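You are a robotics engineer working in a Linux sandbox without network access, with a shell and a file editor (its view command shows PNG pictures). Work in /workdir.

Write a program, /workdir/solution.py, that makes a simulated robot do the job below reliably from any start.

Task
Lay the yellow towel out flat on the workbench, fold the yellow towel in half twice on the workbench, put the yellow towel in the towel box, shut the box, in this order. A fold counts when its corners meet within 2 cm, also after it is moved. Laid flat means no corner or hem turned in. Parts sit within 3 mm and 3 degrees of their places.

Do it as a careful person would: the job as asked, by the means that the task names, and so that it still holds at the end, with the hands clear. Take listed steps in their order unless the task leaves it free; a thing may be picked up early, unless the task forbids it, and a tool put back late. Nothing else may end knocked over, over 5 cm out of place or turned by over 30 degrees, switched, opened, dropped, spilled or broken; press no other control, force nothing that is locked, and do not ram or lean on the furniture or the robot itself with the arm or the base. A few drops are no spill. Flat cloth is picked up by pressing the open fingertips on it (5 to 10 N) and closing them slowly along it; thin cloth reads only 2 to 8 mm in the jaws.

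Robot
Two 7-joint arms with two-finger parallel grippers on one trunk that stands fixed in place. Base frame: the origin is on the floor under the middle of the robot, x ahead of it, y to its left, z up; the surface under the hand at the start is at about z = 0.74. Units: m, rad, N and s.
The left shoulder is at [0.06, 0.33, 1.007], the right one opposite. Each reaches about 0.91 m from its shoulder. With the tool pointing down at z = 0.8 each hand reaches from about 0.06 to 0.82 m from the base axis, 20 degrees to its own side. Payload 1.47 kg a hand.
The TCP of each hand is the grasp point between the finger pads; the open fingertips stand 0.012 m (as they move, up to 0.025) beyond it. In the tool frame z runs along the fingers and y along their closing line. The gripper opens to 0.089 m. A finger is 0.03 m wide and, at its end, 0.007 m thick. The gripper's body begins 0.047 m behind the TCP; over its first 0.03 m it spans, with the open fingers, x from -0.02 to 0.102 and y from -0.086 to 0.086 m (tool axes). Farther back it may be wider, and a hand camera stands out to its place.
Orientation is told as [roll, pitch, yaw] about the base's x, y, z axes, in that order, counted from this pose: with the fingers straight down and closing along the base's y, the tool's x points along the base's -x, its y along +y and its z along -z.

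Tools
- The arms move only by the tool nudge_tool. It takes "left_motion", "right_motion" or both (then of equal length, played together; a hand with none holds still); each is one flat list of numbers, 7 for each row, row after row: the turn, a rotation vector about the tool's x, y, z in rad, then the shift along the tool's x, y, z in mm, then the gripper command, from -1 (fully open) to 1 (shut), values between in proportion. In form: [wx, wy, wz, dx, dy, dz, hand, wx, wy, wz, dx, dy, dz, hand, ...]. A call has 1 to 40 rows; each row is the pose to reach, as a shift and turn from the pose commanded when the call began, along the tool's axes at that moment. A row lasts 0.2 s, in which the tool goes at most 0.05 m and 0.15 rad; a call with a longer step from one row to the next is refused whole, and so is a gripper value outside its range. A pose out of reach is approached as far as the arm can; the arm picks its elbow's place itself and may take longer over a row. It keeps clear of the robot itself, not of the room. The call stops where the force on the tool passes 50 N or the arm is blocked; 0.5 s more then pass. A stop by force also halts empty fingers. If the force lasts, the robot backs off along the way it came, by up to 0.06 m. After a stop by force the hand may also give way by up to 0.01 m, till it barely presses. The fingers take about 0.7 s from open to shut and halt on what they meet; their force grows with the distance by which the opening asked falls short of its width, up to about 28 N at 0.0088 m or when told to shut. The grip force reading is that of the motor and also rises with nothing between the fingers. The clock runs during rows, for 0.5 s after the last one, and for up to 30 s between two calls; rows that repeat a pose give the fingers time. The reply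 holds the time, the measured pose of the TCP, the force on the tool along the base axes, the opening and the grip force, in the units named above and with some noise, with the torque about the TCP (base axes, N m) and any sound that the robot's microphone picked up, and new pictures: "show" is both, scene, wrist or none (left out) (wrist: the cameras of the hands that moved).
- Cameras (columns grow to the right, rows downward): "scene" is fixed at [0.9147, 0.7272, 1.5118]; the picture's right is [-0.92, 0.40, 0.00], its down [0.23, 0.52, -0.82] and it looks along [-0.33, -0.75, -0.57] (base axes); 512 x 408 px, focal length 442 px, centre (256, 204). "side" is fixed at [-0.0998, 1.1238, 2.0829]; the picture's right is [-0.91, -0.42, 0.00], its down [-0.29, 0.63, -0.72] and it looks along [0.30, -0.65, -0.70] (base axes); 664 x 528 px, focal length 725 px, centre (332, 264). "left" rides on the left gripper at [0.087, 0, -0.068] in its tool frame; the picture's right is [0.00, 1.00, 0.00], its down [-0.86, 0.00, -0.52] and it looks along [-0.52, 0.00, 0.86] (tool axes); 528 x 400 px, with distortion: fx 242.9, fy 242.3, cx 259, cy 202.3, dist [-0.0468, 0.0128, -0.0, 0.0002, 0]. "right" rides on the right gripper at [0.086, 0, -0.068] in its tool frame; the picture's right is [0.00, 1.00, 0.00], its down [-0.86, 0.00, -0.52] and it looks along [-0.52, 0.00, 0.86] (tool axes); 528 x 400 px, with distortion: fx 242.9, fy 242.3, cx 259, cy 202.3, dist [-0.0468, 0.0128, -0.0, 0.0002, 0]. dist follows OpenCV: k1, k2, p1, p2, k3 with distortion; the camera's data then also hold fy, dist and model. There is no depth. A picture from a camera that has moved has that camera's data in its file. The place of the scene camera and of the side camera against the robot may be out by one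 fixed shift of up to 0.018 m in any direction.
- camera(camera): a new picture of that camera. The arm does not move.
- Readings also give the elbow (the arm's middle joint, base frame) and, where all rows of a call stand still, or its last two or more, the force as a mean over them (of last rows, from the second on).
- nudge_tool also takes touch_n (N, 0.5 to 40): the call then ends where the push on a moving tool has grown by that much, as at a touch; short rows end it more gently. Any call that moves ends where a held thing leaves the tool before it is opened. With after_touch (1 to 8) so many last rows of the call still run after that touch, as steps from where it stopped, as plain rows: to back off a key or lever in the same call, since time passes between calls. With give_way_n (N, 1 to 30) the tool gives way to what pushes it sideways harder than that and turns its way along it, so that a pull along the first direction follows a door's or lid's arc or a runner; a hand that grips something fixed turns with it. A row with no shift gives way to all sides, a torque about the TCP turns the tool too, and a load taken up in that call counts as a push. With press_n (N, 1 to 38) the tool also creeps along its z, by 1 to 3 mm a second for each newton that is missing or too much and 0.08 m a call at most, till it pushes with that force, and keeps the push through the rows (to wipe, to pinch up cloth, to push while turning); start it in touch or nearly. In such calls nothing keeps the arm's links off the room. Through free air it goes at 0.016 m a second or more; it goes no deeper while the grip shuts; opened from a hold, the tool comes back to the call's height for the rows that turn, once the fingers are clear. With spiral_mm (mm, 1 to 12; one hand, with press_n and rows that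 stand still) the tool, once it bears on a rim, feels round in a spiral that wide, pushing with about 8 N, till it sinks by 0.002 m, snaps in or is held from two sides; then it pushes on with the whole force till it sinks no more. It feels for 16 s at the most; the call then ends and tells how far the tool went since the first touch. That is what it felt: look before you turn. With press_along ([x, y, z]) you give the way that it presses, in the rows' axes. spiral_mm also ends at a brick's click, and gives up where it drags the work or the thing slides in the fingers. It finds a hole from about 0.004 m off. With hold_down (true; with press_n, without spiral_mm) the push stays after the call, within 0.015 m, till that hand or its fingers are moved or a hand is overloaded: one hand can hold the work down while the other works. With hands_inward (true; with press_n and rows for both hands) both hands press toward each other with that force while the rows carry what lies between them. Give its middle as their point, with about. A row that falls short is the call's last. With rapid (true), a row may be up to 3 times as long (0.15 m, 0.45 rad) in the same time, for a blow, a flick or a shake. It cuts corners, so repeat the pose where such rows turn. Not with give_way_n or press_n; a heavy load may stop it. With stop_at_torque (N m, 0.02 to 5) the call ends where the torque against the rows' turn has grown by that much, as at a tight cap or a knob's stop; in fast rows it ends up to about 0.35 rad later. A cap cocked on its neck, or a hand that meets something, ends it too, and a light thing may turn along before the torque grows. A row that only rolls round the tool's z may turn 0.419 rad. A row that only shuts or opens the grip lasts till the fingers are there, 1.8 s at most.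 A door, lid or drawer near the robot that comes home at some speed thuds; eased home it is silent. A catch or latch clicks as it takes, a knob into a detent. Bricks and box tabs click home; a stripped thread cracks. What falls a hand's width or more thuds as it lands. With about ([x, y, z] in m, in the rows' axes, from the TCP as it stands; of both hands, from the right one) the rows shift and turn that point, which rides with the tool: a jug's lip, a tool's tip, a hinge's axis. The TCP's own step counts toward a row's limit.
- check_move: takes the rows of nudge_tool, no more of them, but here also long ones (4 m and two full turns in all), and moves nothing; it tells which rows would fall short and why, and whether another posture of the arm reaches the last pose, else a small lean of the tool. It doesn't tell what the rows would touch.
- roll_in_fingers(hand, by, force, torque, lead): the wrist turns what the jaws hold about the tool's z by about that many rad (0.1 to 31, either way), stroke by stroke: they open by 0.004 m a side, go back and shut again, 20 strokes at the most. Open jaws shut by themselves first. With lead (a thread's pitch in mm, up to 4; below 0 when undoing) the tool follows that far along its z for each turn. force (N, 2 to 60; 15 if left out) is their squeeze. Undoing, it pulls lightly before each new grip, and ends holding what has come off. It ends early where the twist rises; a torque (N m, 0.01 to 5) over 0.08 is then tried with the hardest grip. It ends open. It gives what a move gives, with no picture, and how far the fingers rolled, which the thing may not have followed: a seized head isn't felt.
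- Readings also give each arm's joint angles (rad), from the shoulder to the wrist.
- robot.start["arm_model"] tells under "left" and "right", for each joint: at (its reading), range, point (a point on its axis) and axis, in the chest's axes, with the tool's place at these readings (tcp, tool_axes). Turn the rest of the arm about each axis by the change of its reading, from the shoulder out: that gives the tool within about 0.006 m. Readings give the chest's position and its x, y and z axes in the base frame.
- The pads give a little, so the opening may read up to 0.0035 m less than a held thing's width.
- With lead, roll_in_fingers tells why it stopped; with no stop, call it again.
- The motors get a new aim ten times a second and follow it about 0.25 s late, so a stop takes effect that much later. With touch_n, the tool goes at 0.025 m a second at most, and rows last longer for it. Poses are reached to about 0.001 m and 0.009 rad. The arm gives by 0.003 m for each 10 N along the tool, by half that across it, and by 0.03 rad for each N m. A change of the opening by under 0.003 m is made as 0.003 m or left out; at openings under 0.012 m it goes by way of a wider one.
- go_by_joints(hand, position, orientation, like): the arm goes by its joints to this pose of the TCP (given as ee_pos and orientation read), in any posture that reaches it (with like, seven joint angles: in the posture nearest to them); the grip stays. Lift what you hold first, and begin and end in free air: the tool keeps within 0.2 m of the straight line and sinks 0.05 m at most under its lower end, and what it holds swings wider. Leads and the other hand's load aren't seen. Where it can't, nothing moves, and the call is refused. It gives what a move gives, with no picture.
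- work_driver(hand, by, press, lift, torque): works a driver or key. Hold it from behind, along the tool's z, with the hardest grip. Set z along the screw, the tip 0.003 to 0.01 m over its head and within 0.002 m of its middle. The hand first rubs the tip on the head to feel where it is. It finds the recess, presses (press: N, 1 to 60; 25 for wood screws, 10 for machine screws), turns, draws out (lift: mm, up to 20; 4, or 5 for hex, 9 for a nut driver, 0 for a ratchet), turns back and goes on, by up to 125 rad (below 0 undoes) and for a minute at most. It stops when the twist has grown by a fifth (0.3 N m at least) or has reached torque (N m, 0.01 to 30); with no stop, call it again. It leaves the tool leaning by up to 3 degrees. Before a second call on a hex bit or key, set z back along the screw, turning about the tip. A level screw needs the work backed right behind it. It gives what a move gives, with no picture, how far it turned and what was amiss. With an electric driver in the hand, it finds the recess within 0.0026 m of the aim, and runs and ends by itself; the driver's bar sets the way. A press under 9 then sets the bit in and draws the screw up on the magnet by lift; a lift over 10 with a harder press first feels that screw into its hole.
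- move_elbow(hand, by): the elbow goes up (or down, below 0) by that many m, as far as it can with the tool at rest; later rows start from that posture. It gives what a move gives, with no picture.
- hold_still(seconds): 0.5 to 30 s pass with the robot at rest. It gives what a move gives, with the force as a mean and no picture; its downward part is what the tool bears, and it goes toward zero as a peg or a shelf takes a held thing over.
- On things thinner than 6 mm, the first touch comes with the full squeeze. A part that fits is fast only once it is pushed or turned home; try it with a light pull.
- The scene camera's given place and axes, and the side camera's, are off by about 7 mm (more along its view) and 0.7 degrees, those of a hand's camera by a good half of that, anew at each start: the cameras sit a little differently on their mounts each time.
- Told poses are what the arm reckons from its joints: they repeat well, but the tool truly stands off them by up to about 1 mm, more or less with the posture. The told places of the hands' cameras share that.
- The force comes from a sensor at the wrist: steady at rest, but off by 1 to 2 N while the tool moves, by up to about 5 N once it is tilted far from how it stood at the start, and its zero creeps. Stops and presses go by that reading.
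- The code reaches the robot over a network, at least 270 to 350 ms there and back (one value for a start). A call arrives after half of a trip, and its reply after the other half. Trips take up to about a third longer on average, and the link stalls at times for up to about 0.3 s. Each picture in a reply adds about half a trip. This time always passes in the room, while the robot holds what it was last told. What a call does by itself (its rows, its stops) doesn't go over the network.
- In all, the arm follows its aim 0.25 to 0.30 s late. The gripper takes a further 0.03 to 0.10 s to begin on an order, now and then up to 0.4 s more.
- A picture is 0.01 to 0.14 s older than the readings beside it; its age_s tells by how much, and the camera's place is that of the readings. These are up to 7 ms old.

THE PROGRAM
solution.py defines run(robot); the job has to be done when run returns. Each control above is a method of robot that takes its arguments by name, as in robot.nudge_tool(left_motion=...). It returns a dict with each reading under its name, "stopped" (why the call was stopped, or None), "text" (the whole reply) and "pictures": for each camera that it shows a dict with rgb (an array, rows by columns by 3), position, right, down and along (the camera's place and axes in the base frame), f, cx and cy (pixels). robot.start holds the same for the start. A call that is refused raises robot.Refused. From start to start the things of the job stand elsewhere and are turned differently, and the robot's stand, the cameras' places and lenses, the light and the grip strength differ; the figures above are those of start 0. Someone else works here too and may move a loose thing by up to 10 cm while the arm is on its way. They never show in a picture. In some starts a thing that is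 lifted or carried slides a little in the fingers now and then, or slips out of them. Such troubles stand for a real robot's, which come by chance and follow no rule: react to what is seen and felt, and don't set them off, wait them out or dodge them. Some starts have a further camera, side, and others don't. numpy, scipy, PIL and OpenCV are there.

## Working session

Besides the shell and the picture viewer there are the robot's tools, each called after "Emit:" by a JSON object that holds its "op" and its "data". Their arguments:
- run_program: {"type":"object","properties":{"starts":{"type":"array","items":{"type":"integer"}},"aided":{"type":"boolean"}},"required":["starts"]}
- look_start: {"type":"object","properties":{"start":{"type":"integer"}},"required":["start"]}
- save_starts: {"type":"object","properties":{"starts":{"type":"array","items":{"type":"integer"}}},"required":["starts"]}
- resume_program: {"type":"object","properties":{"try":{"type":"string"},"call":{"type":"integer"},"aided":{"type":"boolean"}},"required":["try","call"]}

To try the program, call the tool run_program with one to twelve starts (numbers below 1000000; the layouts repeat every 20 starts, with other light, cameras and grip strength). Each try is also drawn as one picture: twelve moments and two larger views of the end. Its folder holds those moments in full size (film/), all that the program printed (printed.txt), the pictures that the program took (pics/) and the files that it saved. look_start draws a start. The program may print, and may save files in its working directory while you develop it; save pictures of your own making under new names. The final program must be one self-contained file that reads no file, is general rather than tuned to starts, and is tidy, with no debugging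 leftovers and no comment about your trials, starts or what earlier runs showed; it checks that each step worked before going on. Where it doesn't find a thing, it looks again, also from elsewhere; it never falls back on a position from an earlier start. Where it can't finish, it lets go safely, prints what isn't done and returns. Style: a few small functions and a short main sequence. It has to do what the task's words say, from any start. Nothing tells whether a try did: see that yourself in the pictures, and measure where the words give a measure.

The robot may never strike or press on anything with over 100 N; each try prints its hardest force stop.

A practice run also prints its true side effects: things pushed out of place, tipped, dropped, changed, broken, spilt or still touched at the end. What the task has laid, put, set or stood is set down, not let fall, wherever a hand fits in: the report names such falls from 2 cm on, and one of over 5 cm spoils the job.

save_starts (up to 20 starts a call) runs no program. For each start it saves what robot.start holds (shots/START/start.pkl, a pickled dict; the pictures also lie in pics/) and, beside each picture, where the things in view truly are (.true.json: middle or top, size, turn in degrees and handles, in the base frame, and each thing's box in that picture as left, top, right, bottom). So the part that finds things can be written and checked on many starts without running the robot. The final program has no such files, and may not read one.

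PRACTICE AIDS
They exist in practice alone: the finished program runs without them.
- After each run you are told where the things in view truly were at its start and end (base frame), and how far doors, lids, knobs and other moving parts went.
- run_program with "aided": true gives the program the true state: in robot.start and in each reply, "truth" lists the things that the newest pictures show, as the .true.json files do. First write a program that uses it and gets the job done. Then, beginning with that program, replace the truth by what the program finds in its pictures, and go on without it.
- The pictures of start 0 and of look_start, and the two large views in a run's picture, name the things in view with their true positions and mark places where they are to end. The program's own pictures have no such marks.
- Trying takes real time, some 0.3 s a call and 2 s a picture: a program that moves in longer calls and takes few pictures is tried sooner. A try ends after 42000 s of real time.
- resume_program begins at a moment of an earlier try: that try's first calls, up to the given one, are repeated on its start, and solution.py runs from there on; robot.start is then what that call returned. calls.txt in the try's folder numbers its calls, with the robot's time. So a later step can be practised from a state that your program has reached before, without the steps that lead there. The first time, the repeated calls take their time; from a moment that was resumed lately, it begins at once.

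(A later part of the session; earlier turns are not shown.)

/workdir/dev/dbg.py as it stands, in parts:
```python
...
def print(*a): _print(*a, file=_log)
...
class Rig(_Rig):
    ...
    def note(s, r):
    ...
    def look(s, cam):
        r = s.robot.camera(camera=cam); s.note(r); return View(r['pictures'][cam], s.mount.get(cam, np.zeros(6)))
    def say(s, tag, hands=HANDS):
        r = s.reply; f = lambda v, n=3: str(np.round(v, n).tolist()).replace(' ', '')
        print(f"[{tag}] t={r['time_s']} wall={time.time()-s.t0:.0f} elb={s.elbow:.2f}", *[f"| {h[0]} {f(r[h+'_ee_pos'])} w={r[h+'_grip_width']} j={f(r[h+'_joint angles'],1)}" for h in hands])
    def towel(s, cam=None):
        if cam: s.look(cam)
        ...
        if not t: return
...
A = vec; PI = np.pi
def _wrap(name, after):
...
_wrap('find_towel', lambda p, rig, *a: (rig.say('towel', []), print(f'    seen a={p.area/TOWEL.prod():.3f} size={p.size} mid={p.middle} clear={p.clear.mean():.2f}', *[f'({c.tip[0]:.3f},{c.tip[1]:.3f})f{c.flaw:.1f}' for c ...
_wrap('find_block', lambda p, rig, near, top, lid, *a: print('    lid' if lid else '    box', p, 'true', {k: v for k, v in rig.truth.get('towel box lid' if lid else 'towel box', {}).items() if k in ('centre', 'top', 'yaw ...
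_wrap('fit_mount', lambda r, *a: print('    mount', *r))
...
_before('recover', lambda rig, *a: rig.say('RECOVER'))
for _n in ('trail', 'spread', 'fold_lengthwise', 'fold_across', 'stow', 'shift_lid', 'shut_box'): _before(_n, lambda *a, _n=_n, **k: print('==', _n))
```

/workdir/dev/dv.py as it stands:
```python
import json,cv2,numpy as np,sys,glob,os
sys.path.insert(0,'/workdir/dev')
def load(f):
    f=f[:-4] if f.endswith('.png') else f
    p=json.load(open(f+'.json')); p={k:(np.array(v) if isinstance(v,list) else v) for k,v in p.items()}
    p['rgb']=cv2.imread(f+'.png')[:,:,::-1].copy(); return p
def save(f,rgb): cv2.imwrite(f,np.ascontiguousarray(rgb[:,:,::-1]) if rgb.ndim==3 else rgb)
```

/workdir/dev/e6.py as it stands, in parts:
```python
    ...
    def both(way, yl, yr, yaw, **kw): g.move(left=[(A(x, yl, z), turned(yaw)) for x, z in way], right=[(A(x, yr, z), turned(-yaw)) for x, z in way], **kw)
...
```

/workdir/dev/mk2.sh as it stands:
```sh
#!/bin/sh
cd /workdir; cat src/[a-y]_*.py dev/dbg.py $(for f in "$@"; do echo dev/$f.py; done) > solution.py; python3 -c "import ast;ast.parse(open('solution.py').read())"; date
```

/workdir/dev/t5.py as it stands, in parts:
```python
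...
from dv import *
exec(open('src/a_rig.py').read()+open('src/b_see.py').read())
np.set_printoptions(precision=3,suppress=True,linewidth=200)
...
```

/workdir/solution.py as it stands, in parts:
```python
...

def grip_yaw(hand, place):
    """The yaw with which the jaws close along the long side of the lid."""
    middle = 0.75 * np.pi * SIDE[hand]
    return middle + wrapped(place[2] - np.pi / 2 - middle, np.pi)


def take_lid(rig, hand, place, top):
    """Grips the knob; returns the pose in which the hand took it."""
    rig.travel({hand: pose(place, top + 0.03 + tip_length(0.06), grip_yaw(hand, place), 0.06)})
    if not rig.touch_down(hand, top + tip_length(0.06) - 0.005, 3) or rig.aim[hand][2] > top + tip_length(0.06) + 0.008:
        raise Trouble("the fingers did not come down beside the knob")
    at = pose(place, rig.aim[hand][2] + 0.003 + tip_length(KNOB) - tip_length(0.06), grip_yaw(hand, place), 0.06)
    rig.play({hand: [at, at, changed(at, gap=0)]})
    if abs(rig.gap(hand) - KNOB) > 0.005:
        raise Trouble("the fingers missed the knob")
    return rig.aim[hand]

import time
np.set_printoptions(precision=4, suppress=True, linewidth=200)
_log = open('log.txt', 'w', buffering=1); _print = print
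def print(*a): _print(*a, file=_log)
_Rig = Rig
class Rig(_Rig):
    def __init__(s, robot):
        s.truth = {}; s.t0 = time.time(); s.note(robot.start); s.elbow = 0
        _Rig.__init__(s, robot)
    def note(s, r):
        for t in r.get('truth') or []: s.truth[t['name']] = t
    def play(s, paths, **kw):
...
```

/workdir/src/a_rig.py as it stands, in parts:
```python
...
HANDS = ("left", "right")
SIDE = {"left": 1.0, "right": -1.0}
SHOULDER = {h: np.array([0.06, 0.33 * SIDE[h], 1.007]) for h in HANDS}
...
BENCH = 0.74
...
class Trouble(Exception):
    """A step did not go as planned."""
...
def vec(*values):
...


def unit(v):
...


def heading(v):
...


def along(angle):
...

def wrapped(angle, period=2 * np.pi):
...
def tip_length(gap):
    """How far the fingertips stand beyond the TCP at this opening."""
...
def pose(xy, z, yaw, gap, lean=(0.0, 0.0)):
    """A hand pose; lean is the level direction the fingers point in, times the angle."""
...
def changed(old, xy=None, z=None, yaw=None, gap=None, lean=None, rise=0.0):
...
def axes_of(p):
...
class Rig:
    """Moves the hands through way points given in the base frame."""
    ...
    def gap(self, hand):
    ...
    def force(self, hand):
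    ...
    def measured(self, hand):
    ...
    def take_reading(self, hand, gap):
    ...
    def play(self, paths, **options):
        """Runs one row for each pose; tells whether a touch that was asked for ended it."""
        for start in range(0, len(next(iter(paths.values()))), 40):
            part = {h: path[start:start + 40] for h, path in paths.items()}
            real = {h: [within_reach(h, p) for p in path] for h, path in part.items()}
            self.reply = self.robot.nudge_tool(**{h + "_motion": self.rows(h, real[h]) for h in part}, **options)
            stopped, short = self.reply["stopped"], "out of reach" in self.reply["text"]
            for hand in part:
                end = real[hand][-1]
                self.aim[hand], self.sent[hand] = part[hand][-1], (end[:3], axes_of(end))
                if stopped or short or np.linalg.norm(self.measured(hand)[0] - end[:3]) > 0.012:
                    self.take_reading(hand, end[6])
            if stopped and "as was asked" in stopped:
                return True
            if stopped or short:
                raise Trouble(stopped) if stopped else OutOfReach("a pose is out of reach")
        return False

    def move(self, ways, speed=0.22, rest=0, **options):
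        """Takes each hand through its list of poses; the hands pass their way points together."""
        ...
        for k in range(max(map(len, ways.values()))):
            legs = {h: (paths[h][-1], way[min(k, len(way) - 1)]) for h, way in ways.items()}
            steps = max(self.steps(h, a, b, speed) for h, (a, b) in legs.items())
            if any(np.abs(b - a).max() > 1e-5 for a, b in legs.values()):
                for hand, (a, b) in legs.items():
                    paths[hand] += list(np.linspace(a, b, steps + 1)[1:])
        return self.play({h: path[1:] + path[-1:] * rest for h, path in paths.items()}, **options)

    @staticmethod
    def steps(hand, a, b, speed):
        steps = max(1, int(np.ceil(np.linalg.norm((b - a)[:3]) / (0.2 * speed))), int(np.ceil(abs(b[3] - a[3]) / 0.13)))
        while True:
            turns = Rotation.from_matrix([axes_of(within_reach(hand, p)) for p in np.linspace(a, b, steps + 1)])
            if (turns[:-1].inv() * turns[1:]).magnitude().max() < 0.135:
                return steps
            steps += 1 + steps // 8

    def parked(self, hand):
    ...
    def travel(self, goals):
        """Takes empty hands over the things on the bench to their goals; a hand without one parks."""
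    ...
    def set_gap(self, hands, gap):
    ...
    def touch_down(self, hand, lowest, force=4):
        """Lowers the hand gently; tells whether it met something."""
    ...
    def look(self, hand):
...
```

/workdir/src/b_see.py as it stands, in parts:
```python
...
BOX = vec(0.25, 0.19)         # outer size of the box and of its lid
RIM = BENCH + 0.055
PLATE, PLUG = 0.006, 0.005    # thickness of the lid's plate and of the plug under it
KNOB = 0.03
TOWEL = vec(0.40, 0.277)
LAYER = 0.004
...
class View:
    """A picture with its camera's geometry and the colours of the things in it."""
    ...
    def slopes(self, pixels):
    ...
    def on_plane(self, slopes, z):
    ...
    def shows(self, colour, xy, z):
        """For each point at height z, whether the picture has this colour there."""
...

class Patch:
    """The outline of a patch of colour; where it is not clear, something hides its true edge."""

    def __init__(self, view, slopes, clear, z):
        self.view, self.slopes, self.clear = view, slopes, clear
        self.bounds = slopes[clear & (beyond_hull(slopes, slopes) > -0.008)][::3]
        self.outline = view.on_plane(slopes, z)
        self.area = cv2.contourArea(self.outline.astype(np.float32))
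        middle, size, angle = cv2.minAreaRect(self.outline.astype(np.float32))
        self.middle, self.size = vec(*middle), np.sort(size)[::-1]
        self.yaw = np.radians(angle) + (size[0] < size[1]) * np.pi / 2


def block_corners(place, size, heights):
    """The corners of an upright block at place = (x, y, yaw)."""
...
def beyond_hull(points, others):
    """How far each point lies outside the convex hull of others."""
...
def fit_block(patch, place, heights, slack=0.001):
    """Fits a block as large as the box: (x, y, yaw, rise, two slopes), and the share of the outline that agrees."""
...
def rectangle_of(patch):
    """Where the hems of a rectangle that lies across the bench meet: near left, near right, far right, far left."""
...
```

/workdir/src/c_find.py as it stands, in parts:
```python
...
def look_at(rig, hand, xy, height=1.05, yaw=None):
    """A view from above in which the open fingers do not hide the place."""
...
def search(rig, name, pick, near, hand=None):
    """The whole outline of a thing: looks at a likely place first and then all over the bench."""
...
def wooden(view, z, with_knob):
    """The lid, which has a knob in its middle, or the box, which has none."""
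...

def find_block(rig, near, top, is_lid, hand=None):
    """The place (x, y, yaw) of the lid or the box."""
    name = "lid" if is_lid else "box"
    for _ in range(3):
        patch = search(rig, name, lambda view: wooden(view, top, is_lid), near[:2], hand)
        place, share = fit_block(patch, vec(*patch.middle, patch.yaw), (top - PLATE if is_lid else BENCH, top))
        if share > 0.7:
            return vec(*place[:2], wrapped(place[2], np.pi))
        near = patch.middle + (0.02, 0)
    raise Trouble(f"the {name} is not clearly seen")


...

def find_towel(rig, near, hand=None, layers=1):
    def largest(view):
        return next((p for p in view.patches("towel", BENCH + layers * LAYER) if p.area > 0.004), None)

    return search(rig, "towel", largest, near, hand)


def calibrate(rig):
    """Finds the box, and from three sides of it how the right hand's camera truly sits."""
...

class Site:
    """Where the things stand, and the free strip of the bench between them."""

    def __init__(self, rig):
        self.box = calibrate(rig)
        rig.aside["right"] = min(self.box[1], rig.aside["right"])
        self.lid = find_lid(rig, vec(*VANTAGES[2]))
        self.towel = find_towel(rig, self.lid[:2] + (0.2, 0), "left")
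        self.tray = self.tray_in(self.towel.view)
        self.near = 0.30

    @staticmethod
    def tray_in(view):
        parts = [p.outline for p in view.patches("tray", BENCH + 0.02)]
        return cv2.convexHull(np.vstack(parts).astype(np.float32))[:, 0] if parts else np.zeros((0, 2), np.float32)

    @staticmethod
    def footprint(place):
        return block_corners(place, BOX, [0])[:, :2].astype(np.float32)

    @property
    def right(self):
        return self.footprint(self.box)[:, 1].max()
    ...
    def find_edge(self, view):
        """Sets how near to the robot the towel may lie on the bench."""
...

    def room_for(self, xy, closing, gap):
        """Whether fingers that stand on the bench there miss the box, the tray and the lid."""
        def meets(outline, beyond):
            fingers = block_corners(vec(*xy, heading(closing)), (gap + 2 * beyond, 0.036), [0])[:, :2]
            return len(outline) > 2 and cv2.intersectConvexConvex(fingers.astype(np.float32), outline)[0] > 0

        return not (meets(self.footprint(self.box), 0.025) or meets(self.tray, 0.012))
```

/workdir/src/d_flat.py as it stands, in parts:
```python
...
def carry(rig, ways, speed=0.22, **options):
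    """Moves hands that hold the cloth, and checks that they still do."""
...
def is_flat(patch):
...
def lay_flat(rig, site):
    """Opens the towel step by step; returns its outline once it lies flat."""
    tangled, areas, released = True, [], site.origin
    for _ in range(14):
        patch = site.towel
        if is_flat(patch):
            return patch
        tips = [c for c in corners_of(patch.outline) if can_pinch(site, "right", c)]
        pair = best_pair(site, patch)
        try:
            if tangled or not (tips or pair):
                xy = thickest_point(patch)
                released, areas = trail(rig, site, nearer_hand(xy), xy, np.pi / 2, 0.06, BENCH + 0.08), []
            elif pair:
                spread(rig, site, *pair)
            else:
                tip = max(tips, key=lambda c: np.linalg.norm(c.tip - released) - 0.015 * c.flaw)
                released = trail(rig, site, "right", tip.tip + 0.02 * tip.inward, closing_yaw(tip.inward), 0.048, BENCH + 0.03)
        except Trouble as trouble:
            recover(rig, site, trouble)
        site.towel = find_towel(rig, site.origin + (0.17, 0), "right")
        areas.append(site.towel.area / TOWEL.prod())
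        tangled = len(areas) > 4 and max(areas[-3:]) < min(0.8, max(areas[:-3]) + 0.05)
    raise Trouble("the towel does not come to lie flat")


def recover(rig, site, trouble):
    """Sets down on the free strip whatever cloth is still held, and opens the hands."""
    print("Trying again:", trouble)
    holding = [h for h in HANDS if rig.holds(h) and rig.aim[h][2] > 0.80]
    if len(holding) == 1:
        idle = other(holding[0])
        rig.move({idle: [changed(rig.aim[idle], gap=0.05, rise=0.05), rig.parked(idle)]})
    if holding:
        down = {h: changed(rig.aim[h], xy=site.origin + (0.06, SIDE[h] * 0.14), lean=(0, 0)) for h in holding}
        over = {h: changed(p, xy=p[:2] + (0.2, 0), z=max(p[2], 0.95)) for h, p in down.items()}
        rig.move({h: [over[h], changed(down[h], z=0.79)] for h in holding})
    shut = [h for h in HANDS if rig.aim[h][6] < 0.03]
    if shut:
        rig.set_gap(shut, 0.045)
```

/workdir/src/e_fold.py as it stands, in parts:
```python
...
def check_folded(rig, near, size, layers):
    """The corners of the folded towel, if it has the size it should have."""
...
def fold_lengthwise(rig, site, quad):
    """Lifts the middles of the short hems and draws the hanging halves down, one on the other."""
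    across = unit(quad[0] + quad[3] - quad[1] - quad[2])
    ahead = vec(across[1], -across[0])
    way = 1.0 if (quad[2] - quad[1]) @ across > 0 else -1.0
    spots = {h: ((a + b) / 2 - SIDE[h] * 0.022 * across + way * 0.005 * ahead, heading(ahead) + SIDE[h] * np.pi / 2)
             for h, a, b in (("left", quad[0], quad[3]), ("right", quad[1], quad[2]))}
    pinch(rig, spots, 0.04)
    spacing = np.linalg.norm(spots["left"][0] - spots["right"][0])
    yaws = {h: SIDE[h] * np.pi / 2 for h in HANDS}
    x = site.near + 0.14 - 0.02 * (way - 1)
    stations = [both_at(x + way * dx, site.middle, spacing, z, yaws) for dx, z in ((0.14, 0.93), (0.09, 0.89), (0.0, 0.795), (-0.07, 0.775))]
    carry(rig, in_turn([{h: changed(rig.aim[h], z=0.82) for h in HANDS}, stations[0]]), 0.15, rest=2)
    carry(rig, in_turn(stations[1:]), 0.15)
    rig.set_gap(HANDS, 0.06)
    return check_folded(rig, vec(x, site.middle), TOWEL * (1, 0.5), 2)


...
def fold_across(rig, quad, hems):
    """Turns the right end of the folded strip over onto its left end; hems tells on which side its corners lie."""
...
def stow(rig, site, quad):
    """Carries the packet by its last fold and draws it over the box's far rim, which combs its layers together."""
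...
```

```bash
cd /workdir && python3 - <<'E'
p='src/a_rig.py'; s=open(p).read()
s=s.replace('''                end = real[hand][-1]
                self.aim[hand], self.sent[hand] = part[hand][-1], (end[:3], axes_of(end))
                if stopped or short or np.linalg.norm(self.measured(hand)[0] - end[:3]) > 0.012:
                    self.take_reading(hand, end[6])
''','''                end, reached = real[hand][-1], self.measured(hand)[0]
                in_the_air = end[2] > BENCH + 0.04
                self.aim[hand], self.sent[hand] = part[hand][-1], (reached if in_the_air else end[:3], axes_of(end))
                if stopped or short or "press_n" in options or np.linalg.norm(reached - end[:3]) > 0.012:
                    self.take_reading(hand, end[6])
''')
open(p,'w').write(s)
p='src/c_find.py'; s=open(p).read()
old=s[s.index('def find_block('):s.index('def find_towel')]
new='''def grip_yaw(hand, place):
    """The yaw with which the jaws close along the long side of the lid or the box."""
    middle = 0.75 * np.pi * SIDE[hand]
    return middle + wrapped(place[2] - np.pi / 2 - middle, np.pi)


def find_block(rig, hand, place, top, is_lid):
    """The place (x, y, yaw) of the lid or the box, seen from the same stand for both."""
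    name = "lid" if is_lid else "box"
    pick = lambda view: wooden(view, top, is_lid)
    for _ in range(4):
        patch = pick(look_at(rig, hand, place[:2], top + 0.26, grip_yaw(hand, place))) or search(rig, name, pick, place[:2])
        seen, share = fit_block(patch, vec(*patch.middle, patch.yaw), (top - PLATE if is_lid else BENCH, top))
        moved, place = np.linalg.norm(seen[:2] - place[:2]), vec(*seen[:2], wrapped(seen[2], np.pi))
        if share > 0.85 and moved < 0.03 and patch.clear.mean() > 0.8:
            return place
    raise Trouble(f"the {name} is not clearly seen")


def find_lid(rig, hand, place):
    return find_block(rig, hand, place, LID_TOP, True)


def find_box(rig, place):
    return find_block(rig, "right", place, RIM, False)


'''
s=s.replace(old,new)
old=s[s.index('class Site'):s.index('    @staticmethod\n    def tray_in')]
new='''class Site:
    """Where the things stand, and the free strip of the bench between them."""

    def __init__(self, rig):
        self.box, self.lid = calibrate(rig), vec(0.42, 0.20, np.pi / 2)
        self.tray, self.near = np.zeros((0, 2), np.float32), 0.30
        rig.aside["right"] = min(self.box[1], rig.aside["right"])
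        self.find_edge(look_at(rig, "right", self.box[:2] + (0, 0.3)))
        self.survey(rig)

    def survey(self, rig):
        self.lid = find_lid(rig, "left", self.lid)
        self.tray = self.tray_in(look_at(rig, "left", self.lid[:2] + (0.22, 0)))

'''
s=s.replace(old,new)
s=s.replace('''    def room_for(''','''    def is_free(self, view):
        """Whether a view shows nothing but the towel on the strip."""
        grid = self.origin + 0.01 * np.mgrid[0:28, -20:21].reshape(2, -1).T
        return sum(view.shows(colour, grid, BENCH + LAYER).sum() for colour in ("wood", "tray")) < 25

    def room_for(''')
old=s[s.index('    def room_for('):]
new='''    def room_for(self, xy, closing, gap):
        """Whether fingers that stand on the bench there miss the box and the tray."""
        fingers = lambda beyond: block_corners(vec(*xy, heading(closing)), (gap + 2 * beyond, 0.036), [0])[:, :2]
        return not (overlap(fingers(0.025), self.footprint(self.box)) or overlap(fingers(0.012), self.tray))
'''
s=s.replace(old,new)
s=s.replace('''class Site:''','''def overlap(a, b):
    return min(len(a), len(b)) > 2 and cv2.intersectConvexConvex(a.astype(np.float32), b.astype(np.float32))[0] > 0


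class Site:''')
open(p,'w').write(s)
p='src/b_see.py'; s=open(p).read()
s=s.replace("KNOB = 0.03\n","LID_TOP = BENCH + PLUG + PLATE\nKNOB = 0.03\n")
open(p,'w').write(s)

p='src/d_flat.py'; s=open(p).read()
s=s.replace('''    tangled, areas, released = True, [], site.origin
    for _ in range(14):
        patch = site.towel
        if is_flat(patch):
            return patch
''','''    tangled, areas, released = True, [], site.origin
    patch = find_towel(rig, site.towel)
    for _ in range(14):
        if is_flat(patch):
            return rectangle_of(patch)
''')
s=s.replace('''        site.towel = find_towel(rig, site.origin + (0.17, 0), "right")
        areas.append(site.towel.area / TOWEL.prod())
''','''        site.towel = site.origin + (0.17, 0)
        patch = find_towel(rig, site.towel, "right")
        if not site.is_free(patch.view):
            site.box = find_box(rig, site.box)
            site.survey(rig)
            make_room(rig, site)
            patch = find_towel(rig, patch.middle)
        areas.append(patch.area / TOWEL.prod())
''')
s=s.replace("returns its outline once it lies flat","returns its corners once it lies flat")
s=s.replace('''    print("Trying again:", trouble)
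    holding =''','''    print("Trying again:", trouble)
    for hand in HANDS:
        if holds_lid(rig, hand):
            now = rig.aim[hand]
            set_lid_down(rig, hand, changed(now, xy=(now[0], max(now[1], site.middle + 0.05)), rise=0.015, lean=(0, 0)))
    holding =''')
s=s.replace("Sets down on the free strip whatever cloth is still held","Sets down on the free strip whatever is still held")
open(p,'w').write(s)
p='src/c_find.py'; s=open(p).read()
s=s.replace('''        self.survey(rig)

    def survey''','''        self.survey(rig)
        self.towel = self.tray.mean(0) if len(self.tray) else self.origin + (0.17, 0)

    def survey''')
open(p,'w').write(s)
p='src/e_fold.py'; s=open(p).read()
s=s.replace("    return check_folded(rig, vec(x, site.middle), TOWEL * (1, 0.5), 2)","    return check_folded(rig, vec(x, site.middle), TOWEL * (1, 0.5), 2), way")
s+='''    check_stowed(rig, site)


def check_stowed(rig, site):
    view = look_at(rig, "right", site.box[:2], 1.0, grip_yaw("right", site.box))
    patches = view.patches("towel", BENCH + 0.022)
    inside = block_corners(site.box, BOX - 0.01, [0])[:, :2]
    if not patches or beyond_hull(patches[0].outline, inside).max() > 0.004 or np.abs(patches[0].size - TOWEL / 2).max() > 0.03:
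        raise Trouble("the towel does not lie folded in the box")
'''
open(p,'w').write(s)
E
cat > src/f_lid.py <<'E'


# ---------------------------------------------------------------- the lid

def holds_lid(rig, hand):
    return rig.aim[hand][6] == 0 and abs(rig.gap(hand) - KNOB) < 0.005


def take_lid(rig, hand, place):
    """Feels for the plate beside the knob and grips the knob; returns the hand's pose."""
    yaw, on_plate = grip_yaw(hand, place), LID_TOP + tip_length(0.06)
    rig.travel({hand: pose(place, on_plate + 0.035, yaw, 0.06)})
    if not rig.touch_down(hand, on_plate - 0.005, 3) or rig.aim[hand][2] > on_plate + 0.008:
        raise Trouble("the fingers did not come down beside the knob")
    at = pose(place, rig.aim[hand][2] + 0.002 + tip_length(KNOB) - tip_length(0.06), yaw, 0.06)
    rig.play({hand: [at, at, changed(at, gap=0)]})
    if not holds_lid(rig, hand):
        raise Trouble("the fingers missed the knob")
    return rig.aim[hand]


def set_lid_down(rig, hand, over):
    carry(rig, {hand: [changed(rig.aim[hand], z=over[2]), over]}, 0.15)
    rig.touch_down(hand, BENCH + 0.03)
    rig.set_gap([hand], 0.06)


def shift_lid(rig, site, goal):
    """The left hand sets the lid down elsewhere on the bench."""
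    site.lid = find_lid(rig, "left", site.lid)
    at = take_lid(rig, "left", site.lid)
    set_lid_down(rig, "left", changed(at, xy=goal[:2], yaw=at[3] + wrapped(goal[2] - site.lid[2], np.pi), rise=0.04))
    site.lid = find_lid(rig, "left", goal)


def make_room(rig, site):
    """Moves the lid aside if the towel could not be spread between it and the box."""
    if site.footprint(site.lid)[:, 1].min() - site.right < TOWEL[0] + 0.085:
        goals = [vec(site.lid[0] - back, site.right + TOWEL[0] + 0.105 + BOX[0] / 2, np.pi / 2) for back in (0, 0.02, 0.04)]
        shift_lid(rig, site, min(goals, key=lambda goal: overlap(site.footprint(goal), site.tray)))


def lid_in_hand(rig, yaw, drop):
    """Centre, yaw, height and slopes of the held lid's top, which is expected by drop under the TCP."""
    position = rig.measured("right")[0]
    top = position[2] - drop
    patch = max(rig.look("right").patches("wood", top), key=lambda p: len(p.slopes), default=None)
    if patch is not None and holds_lid(rig, "right"):
        seen, share = fit_block(patch, vec(*position[:2], yaw), (top - PLATE, top), 0.02)
        if share > 0.85 and np.linalg.norm(seen[:2] - position[:2]) < 0.02 and abs(seen[3]) < 0.02:
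            return seen + vec(0, 0, 0, top, 0, 0)
    raise Trouble("the lid does not sit as it should")


def seat_lid(rig, box, see):
    """Lines the held lid up with the box, lowers it and eases it off any rim that it rides on."""
    beside = 0.02 * along(rig.aim["right"][3] + np.pi)
    for _ in range(3):
        lid, now = see(), rig.aim["right"]
        shift, turn = box[:2] + beside - lid[:2], wrapped(box[2] - lid[2], np.pi)
        now = changed(now, xy=rig.measured("right")[0][:2] + shift, yaw=now[3] + turn, lean=now[4:6] - lid[4:])
        if np.linalg.norm(shift) < 0.002 and max(abs(turn), *abs(lid[4:])) < 0.012:
            break
        carry(rig, {"right": [now]}, 0.08, rest=1)
    seated = changed(now, xy=now[:2] - beside, rise=RIM + PLATE - lid[3])
    for _ in range(4):
        carry(rig, {"right": [changed(seated, rise=0.011)]}, 0.08, rest=1)
        rig.move({"right": [changed(seated, rise=-0.004)]}, speed=0.025, touch_n=4)
        rig.play({"right": [rig.aim["right"]] * 4}, press_n=4)
        lid = see()
        if lid[3] + np.abs(lid[4:]) @ BOX / 2 < RIM + PLATE + 0.0035:
            return
        seated[:2] -= 0.0015 * unit(lid[4:])
    raise Trouble("the lid does not sink into the box")


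def shut_box(rig, site):
    """Takes the lid by its knob and seats it on the box."""
    if np.linalg.norm(site.lid[:2] - SHOULDER["right"][:2]) > 0.67:
        shift_lid(rig, site, vec(site.box[0] - 0.03, max(site.middle + 0.05, -0.1), np.pi / 2))
    site.box = box = find_box(rig, site.box)
    site.lid = find_lid(rig, "right", site.lid)
    at = take_lid(rig, "right", site.lid)
    drop = at[2] - LID_TOP
    bias = (lid_in_hand(rig, site.lid[2], drop) - vec(0, 0, 0, LID_TOP, 0, 0)) * vec(0, 0, 0, 1, 0, 0)
    over = pose(box[:2] + (0, 0.02), at[2] + RIM - BENCH + 0.025, grip_yaw("right", box), 0)
    turned = changed(over, xy=box[:2] + (0, 0.31), z=at[2] + 0.04)
    carry(rig, {"right": [changed(at, rise=0.04), turned, changed(over, xy=box[:2] + (0, 0.24))]}, 0.18)
    carry(rig, {"right": [over]}, 0.15, rest=1)
    seat_lid(rig, box, lambda: lid_in_hand(rig, box[2], drop) - bias)
    rig.set_gap(["right"], 0.06)
E
cat > src/g_main.py <<'E'


# ---------------------------------------------------------------- the job

def pack_towel(rig, site):
    make_room(rig, site)
    flat = lay_flat(rig, site)
    strip, hems = fold_lengthwise(rig, site, flat)
    packet = fold_across(rig, strip, hems)
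    site.box = find_box(rig, site.box)
    stow(rig, site, check_folded(rig, packet.mean(0), TOWEL / 2, 4))


def persist(rig, site, step, tries):
    for _ in range(tries):
        try:
            return step(rig, site)
        except Trouble as trouble:
            recover(rig, site, trouble)
    raise Trouble(f"no success in {tries} tries")


def run(robot):
    rig, left_to_do = Rig(robot), "The towel is not folded and boxed, and the box is not shut"
    try:
        site = Site(rig)
        persist(rig, site, pack_towel, 3)
        left_to_do = "The box is not shut"
        persist(rig, site, shut_box, 4)
        print("The towel lies folded in the shut box.")
    except Trouble as trouble:
        print(f"{left_to_do}: {trouble}")
    rig.travel({})
E
python3 - <<'E'
p='/workdir/dev/dbg.py'; s=open(p).read()
s=s.replace("_wrap('find_block', lambda p, rig, near, top, lid, *a:","_wrap('find_block', lambda p, rig, hand, near, top, lid, *a:")
s=s.replace("s.note(r); return View","s.note(r)\n        if cam in HANDS:\n            d = np.array(r[cam + '_ee_pos']) - s.reply[cam + '_ee_pos'] if cam + '_ee_pos' in r else A(0, 0, 0)\n            if np.linalg.norm(d) > 0.0007: print('   settle', d)\n        return View")
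s+='''_wrap('lid_in_hand', lambda r, rig, *a: print('    in hand', r, 'tcp', rig.measured('right')[0], 'F', rig.force('right'), {k: v for k, v in rig.truth.get('towel box lid', {}).items() if k in ('centre', 'yaw', 'tilt')}))
_wrap('check_stowed', lambda r, rig, *a: rig.towel())
_wrap('make_room', lambda r, rig, site: print('    site', site.near, site.right, site.left, site.middle))
'''
open(p,'w').write(s)
E
cat > dev/g3.py <<'E'
def run(robot):
    rig = Rig(robot); site = Site(rig)
    check_stowed(rig, site)
    persist(rig, site, shut_box, 2); rig.travel({})
E
dev/mk2.sh g3
```

```text
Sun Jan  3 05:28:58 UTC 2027
```

Emit:
{"op": "resume_program", "data": {"try": "014_start9", "call": 139, "aided": true}}

```text
start 9: the program ran to its end; ended at 336 s after 49 calls; force stops 0; side effects: none; picture: runs/016_start9/film.png
truly, at the start (base frame, m): yellow towel middle [0.571, 0.186, 0.762], its own corners [[0.602, 0.134, 0.76], [0.67, 0.261, 0.796], [0.468, 0.267, 0.776], [0.481, 0.088, 0.747]], 33% lying open; workbench top [0.597, -0.195, 0.74], turned -90.0 degrees; towel box top [0.417, -0.535, 0.745], turned -90.0 degrees; towel box lid middle [0.344, 0.198, 0.757], turned 0.0 degrees; drip tray middle [0.571, 0.183, 0.754], turned -86.0 degrees; towel box middle [0.417, -0.535, 0.767], turned -90.0 degrees
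truly, at the end (base frame, m): yellow towel middle [0.412, -0.531, 0.759], its own corners [[0.526, -0.587, 0.762], [0.502, -0.6, 0.769], [0.51, -0.588, 0.749], [0.51, -0.579, 0.754]], 28% lying open; workbench top [0.597, -0.195, 0.74], turned -90.0 degrees; towel box top [0.417, -0.535, 0.745], turned -90.0 degrees; towel box lid middle [0.418, -0.536, 0.805], turned 90.0 degrees; towel box middle [0.417, -0.535, 0.767], turned -90.0 degrees
```

```bash
cd /workdir; cat runs/016_start9/log.txt | cut -c1-260
```

```text
    box [ 0.4149 -0.5353 -0.0029] true {'centre': [0.417, -0.535, 0.767], 'yaw': -90.0, 'tilt': 0}
    mount [-0.0033  0.0026  0.0005  0.001  -0.0015  0.0012] [ 0.4174 -0.5355 -0.0011] 0.9957374254049446
    lid [0.3412 0.1935 1.5629] true {'centre': [0.344, 0.198, 0.757], 'yaw': 0.0, 'tilt': 0}
    true [[0.526,-0.587,0.762],[0.502,-0.6,0.77],[0.51,-0.588,0.749],[0.51,-0.579,0.754]] top 0.793 open 0.28 d01,23|12,30|02,13 [28, 10, 25, 20, 21, 28]
== shut_box
    box [ 0.417  -0.536  -0.0031] true {'centre': [0.417, -0.535, 0.767], 'yaw': -90.0, 'tilt': 0}
    lid [0.3455 0.1978 1.5647] true {'centre': [0.344, 0.198, 0.757], 'yaw': 0.0, 'tilt': 0}
    in hand [ 0.3456  0.1982  1.5632  0.7513 -0.0014 -0.002 ] tcp [0.3463 0.1976 0.7778] F [ 0.2 -0.1 -0.2] {'centre': [0.344, 0.198, 0.757], 'yaw': 0.0, 'tilt': 0}
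   !! 298.3 stopped in row 14 (right hand): the held thing left the tool; the commanded pose is now the measured one
[after] t=298.3 wall=66 elb=-0.61 | l [0.381,0.62,1.019] w=0.0872 j=[0.0,-0.2,-0.7,2.0,-0.1,1.2,-0.6] | r [0.41,-0.187,0.819] w=0.0 j=[-1.2,0.7,1.6,2.5,-0.9,0.9,-0.4]
[RECOVER] t=298.3 wall=66 elb=-0.61 | l [0.381,0.62,1.019] w=0.0872 j=[0.0,-0.2,-0.7,2.0,-0.1,1.2,-0.6] | r [0.41,-0.187,0.819] w=0.0 j=[-1.2,0.7,1.6,2.5,-0.9,0.9,-0.4]
Trying again: stopped in row 14 (right hand): the held thing left the tool; the commanded pose is now the measured one
== shut_box
    box [ 0.4167 -0.536  -0.0038] true {'centre': [0.417, -0.535, 0.767], 'yaw': -90.0, 'tilt': 0}
    lid [ 0.3977 -0.1214 -0.4826] true {'centre': [0.397, -0.122, 0.757], 'yaw': 62.0, 'tilt': 0}
    in hand [ 0.3965 -0.1204 -0.4808  0.751   0.0034 -0.0013] tcp [ 0.3965 -0.1213  0.7774] F [ 0.  -1.   0.6] {'centre': [0.396, -0.121, 0.757], 'yaw': 62.0, 'tilt': 0}
[carried] t=321.4 wall=98 elb=-0.61 | r [0.416,-0.296,0.858] w=0.0296 j=[-2.0,0.4,2.1,2.6,-0.5,0.8,-1.1]
[carried] t=324.0 wall=104 elb=-0.61 | r [0.417,-0.516,0.86] w=0.0296 j=[-2.1,0.5,1.7,2.4,-0.6,0.9,-1.6]
    in hand [ 0.4163 -0.5147 -0.0069  0.8305  0.0022 -0.0052] tcp [ 0.417  -0.5156  0.8602] F [ 0.2  0.1 -1.6] {'centre': [0.417, -0.515, 0.836], 'yaw': 90.0, 'tilt': 0}
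[carried] t=326.0 wall=108 elb=-0.61 | r [0.417,-0.537,0.841] w=0.03 j=[-2.0,0.5,1.5,2.4,-0.7,0.9,-1.6]
    in hand [ 0.4172 -0.5353 -0.0019  0.7995  0.0065 -0.0026] tcp [ 0.4181 -0.5364  0.8314] F [-0.7  0.6  2. ] {'centre': [0.418, -0.536, 0.805], 'yaw': 90.0, 'tilt': 0}
```

```bash
cd /workdir && python3 - <<'E'
p='src/b_see.py'; s=open(p).read()
s=s.replace("PLATE, PLUG = 0.006, 0.005","PLATE, PLUG = 0.004, 0.007")
s=s.replace('''

class Patch:''','''
    def knobs(self, z):
        """Where round, pale spots of the knob's size lie amid wood."""
        contours, family = cv2.findContours(self.masks["wood"].astype(np.uint8), cv2.RETR_CCOMP, cv2.CHAIN_APPROX_NONE)
        holes = [self.on_plane(self.slopes(c / 2 - 0.25), z) for k, c in enumerate(contours) if family[0, k, 3] >= 0 and len(c) > 40]
        circles = [(*cv2.minEnclosingCircle(h.astype(np.float32)), cv2.contourArea(h.astype(np.float32))) for h in holes]
        return [vec(*xy) for xy, radius, area in circles
                if 0.7 < 2 * radius / KNOB < 1.7 and area > 1.8 * radius ** 2 and self.shows("pale", np.array([xy]), z)[0]]


class Patch:''')
open(p,'w').write(s)
p='src/f_lid.py'; s=open(p).read()
old=s[s.index('def take_lid'):s.index('    at = pose(place')]
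new='''def take_lid(rig, hand, place, highest=LID_TOP):
    """Feels for the plate beside the knob and grips the knob; returns the hand's pose."""
    yaw = grip_yaw(hand, place)
    rig.travel({hand: pose(place, highest + tip_length(0.06) + 0.035, yaw, 0.06)})
    if not rig.touch_down(hand, LID_TOP + tip_length(0.06) - 0.005, 3) or rig.aim[hand][2] > highest + tip_length(0.06) + 0.008:
        raise Trouble("the fingers did not come down beside the knob")
'''
s=s.replace(old,new)
s=s.replace("rig.touch_down(hand, BENCH + 0.03)","rig.touch_down(hand, BENCH + 0.03, 7)")
s=s.replace('''def make_room(''','''def free_box(rig, site):
    """Lays the lid back on the bench if it has fallen on the box or against it."""
    yaw = grip_yaw("right", site.box)
    knobs = look_at(rig, "right", site.box[:2] + (0, 0.13), 1.08, yaw).knobs(RIM)
    if knobs and np.linalg.norm(knobs[0] - site.box[:2]) < 0.28:
        knobs = look_at(rig, "right", knobs[0] + 0.11 * along(yaw), 1.08, yaw).knobs(RIM) or knobs
        at = take_lid(rig, "right", vec(*knobs[0], site.box[2]), RIM + 0.025)
        site.lid = vec(site.box[0] - 0.01, site.box[1] + 0.37, site.box[2])
        set_lid_down(rig, "right", changed(at, xy=site.lid[:2], z=RIM + 0.11))


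def make_room(''')
open(p,'w').write(s)
p='src/e_fold.py'; s=open(p).read()
old=s[s.index('    check_stowed(rig, site)'):]
new='''

def is_stowed(rig, site):
    """Whether a packet of the right size lies within the box's walls."""
    site.box = find_box(rig, site.box)
    patches = look_at(rig, "right", site.box[:2], 1.0, grip_yaw("right", site.box)).patches("towel", BENCH + 0.022)
    inside = block_corners(site.box, BOX - 0.01, [0])[:, :2]
    return bool(patches) and beyond_hull(patches[0].outline, inside).max() < 0.004 and np.abs(patches[0].size - TOWEL / 2).max() < 0.03
'''
s=s.replace(old,new); open(p,'w').write(s)
p='src/f_lid.py'; s=open(p).read()
s=s.replace("    site.box = box = find_box(rig, site.box)\n    site.lid = find_lid(rig, \"right\", site.lid)\n","        site.box = find_box(rig, site.box)\n    box, site.lid = site.box, find_lid(rig, \"right\", site.lid)\n")
open(p,'w').write(s)
E
cat > src/g_main.py <<'E'


# ---------------------------------------------------------------- the job

def pack_towel(rig, site):
    make_room(rig, site)
    flat = lay_flat(rig, site)
    strip, hems = fold_lengthwise(rig, site, flat)
    packet = fold_across(rig, strip, hems)
    site.box = find_box(rig, site.box)
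    stow(rig, site, check_folded(rig, packet.mean(0), TOWEL / 2, 4))


def do_job(rig, site):
    packed = False
    for _ in range(4):
        try:
            if packed:
                free_box(rig, site)
            else:
                pack_towel(rig, site)
            packed = is_stowed(rig, site)
            if packed:
                return shut_box(rig, site)
        except Trouble as trouble:
            recover(rig, site, trouble)
    raise Trouble("the box is not shut" if packed else "the towel does not lie folded in the box")


def run(robot):
    rig = Rig(robot)
    try:
        do_job(rig, Site(rig))
        print("The towel lies folded in the shut box.")
    except Trouble as trouble:
        print("Not done:", trouble)
    rig.travel({})
E
sed -i "s/_wrap('check_stowed', lambda r, rig, \*a: rig.towel())/_wrap('is_stowed', lambda r, rig, *a: (print('== stowed', r), rig.towel()))/; s/'shift_lid', 'shut_box'/'shift_lid', 'shut_box', 'free_box'/" dev/dbg.py
dev/mk2.sh; python3 - <<'E'
import sys; sys.path.insert(0,'/workdir/dev')
from dv import *
exec(''.join(open(f).read() for f in sorted(glob.glob('src/[a-y]_*.py'))))
for f in ['runs/015_start9/pics/218_right.png','runs/015_start9/pics/183_right.png','runs/013_start11/pics/003_right.png','runs/013_start11/pics/000_left.png','runs/012_start9/pics/191_right.png']: print(f,View(load(f)).knobs(RIM))
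E
python3 -m pyflakes solution.py 2>&1 | head
```

```text
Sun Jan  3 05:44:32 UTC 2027
runs/015_start9/pics/218_right.png [array([ 0.41926959, -0.56165737])]
runs/015_start9/pics/183_right.png []
runs/013_start11/pics/003_right.png []
runs/013_start11/pics/000_left.png [array([0.33267677, 0.21992771])]
runs/012_start9/pics/191_right.png [array([ 0.41495329, -0.53958231])]
python3.13: No module named pyflakes
```

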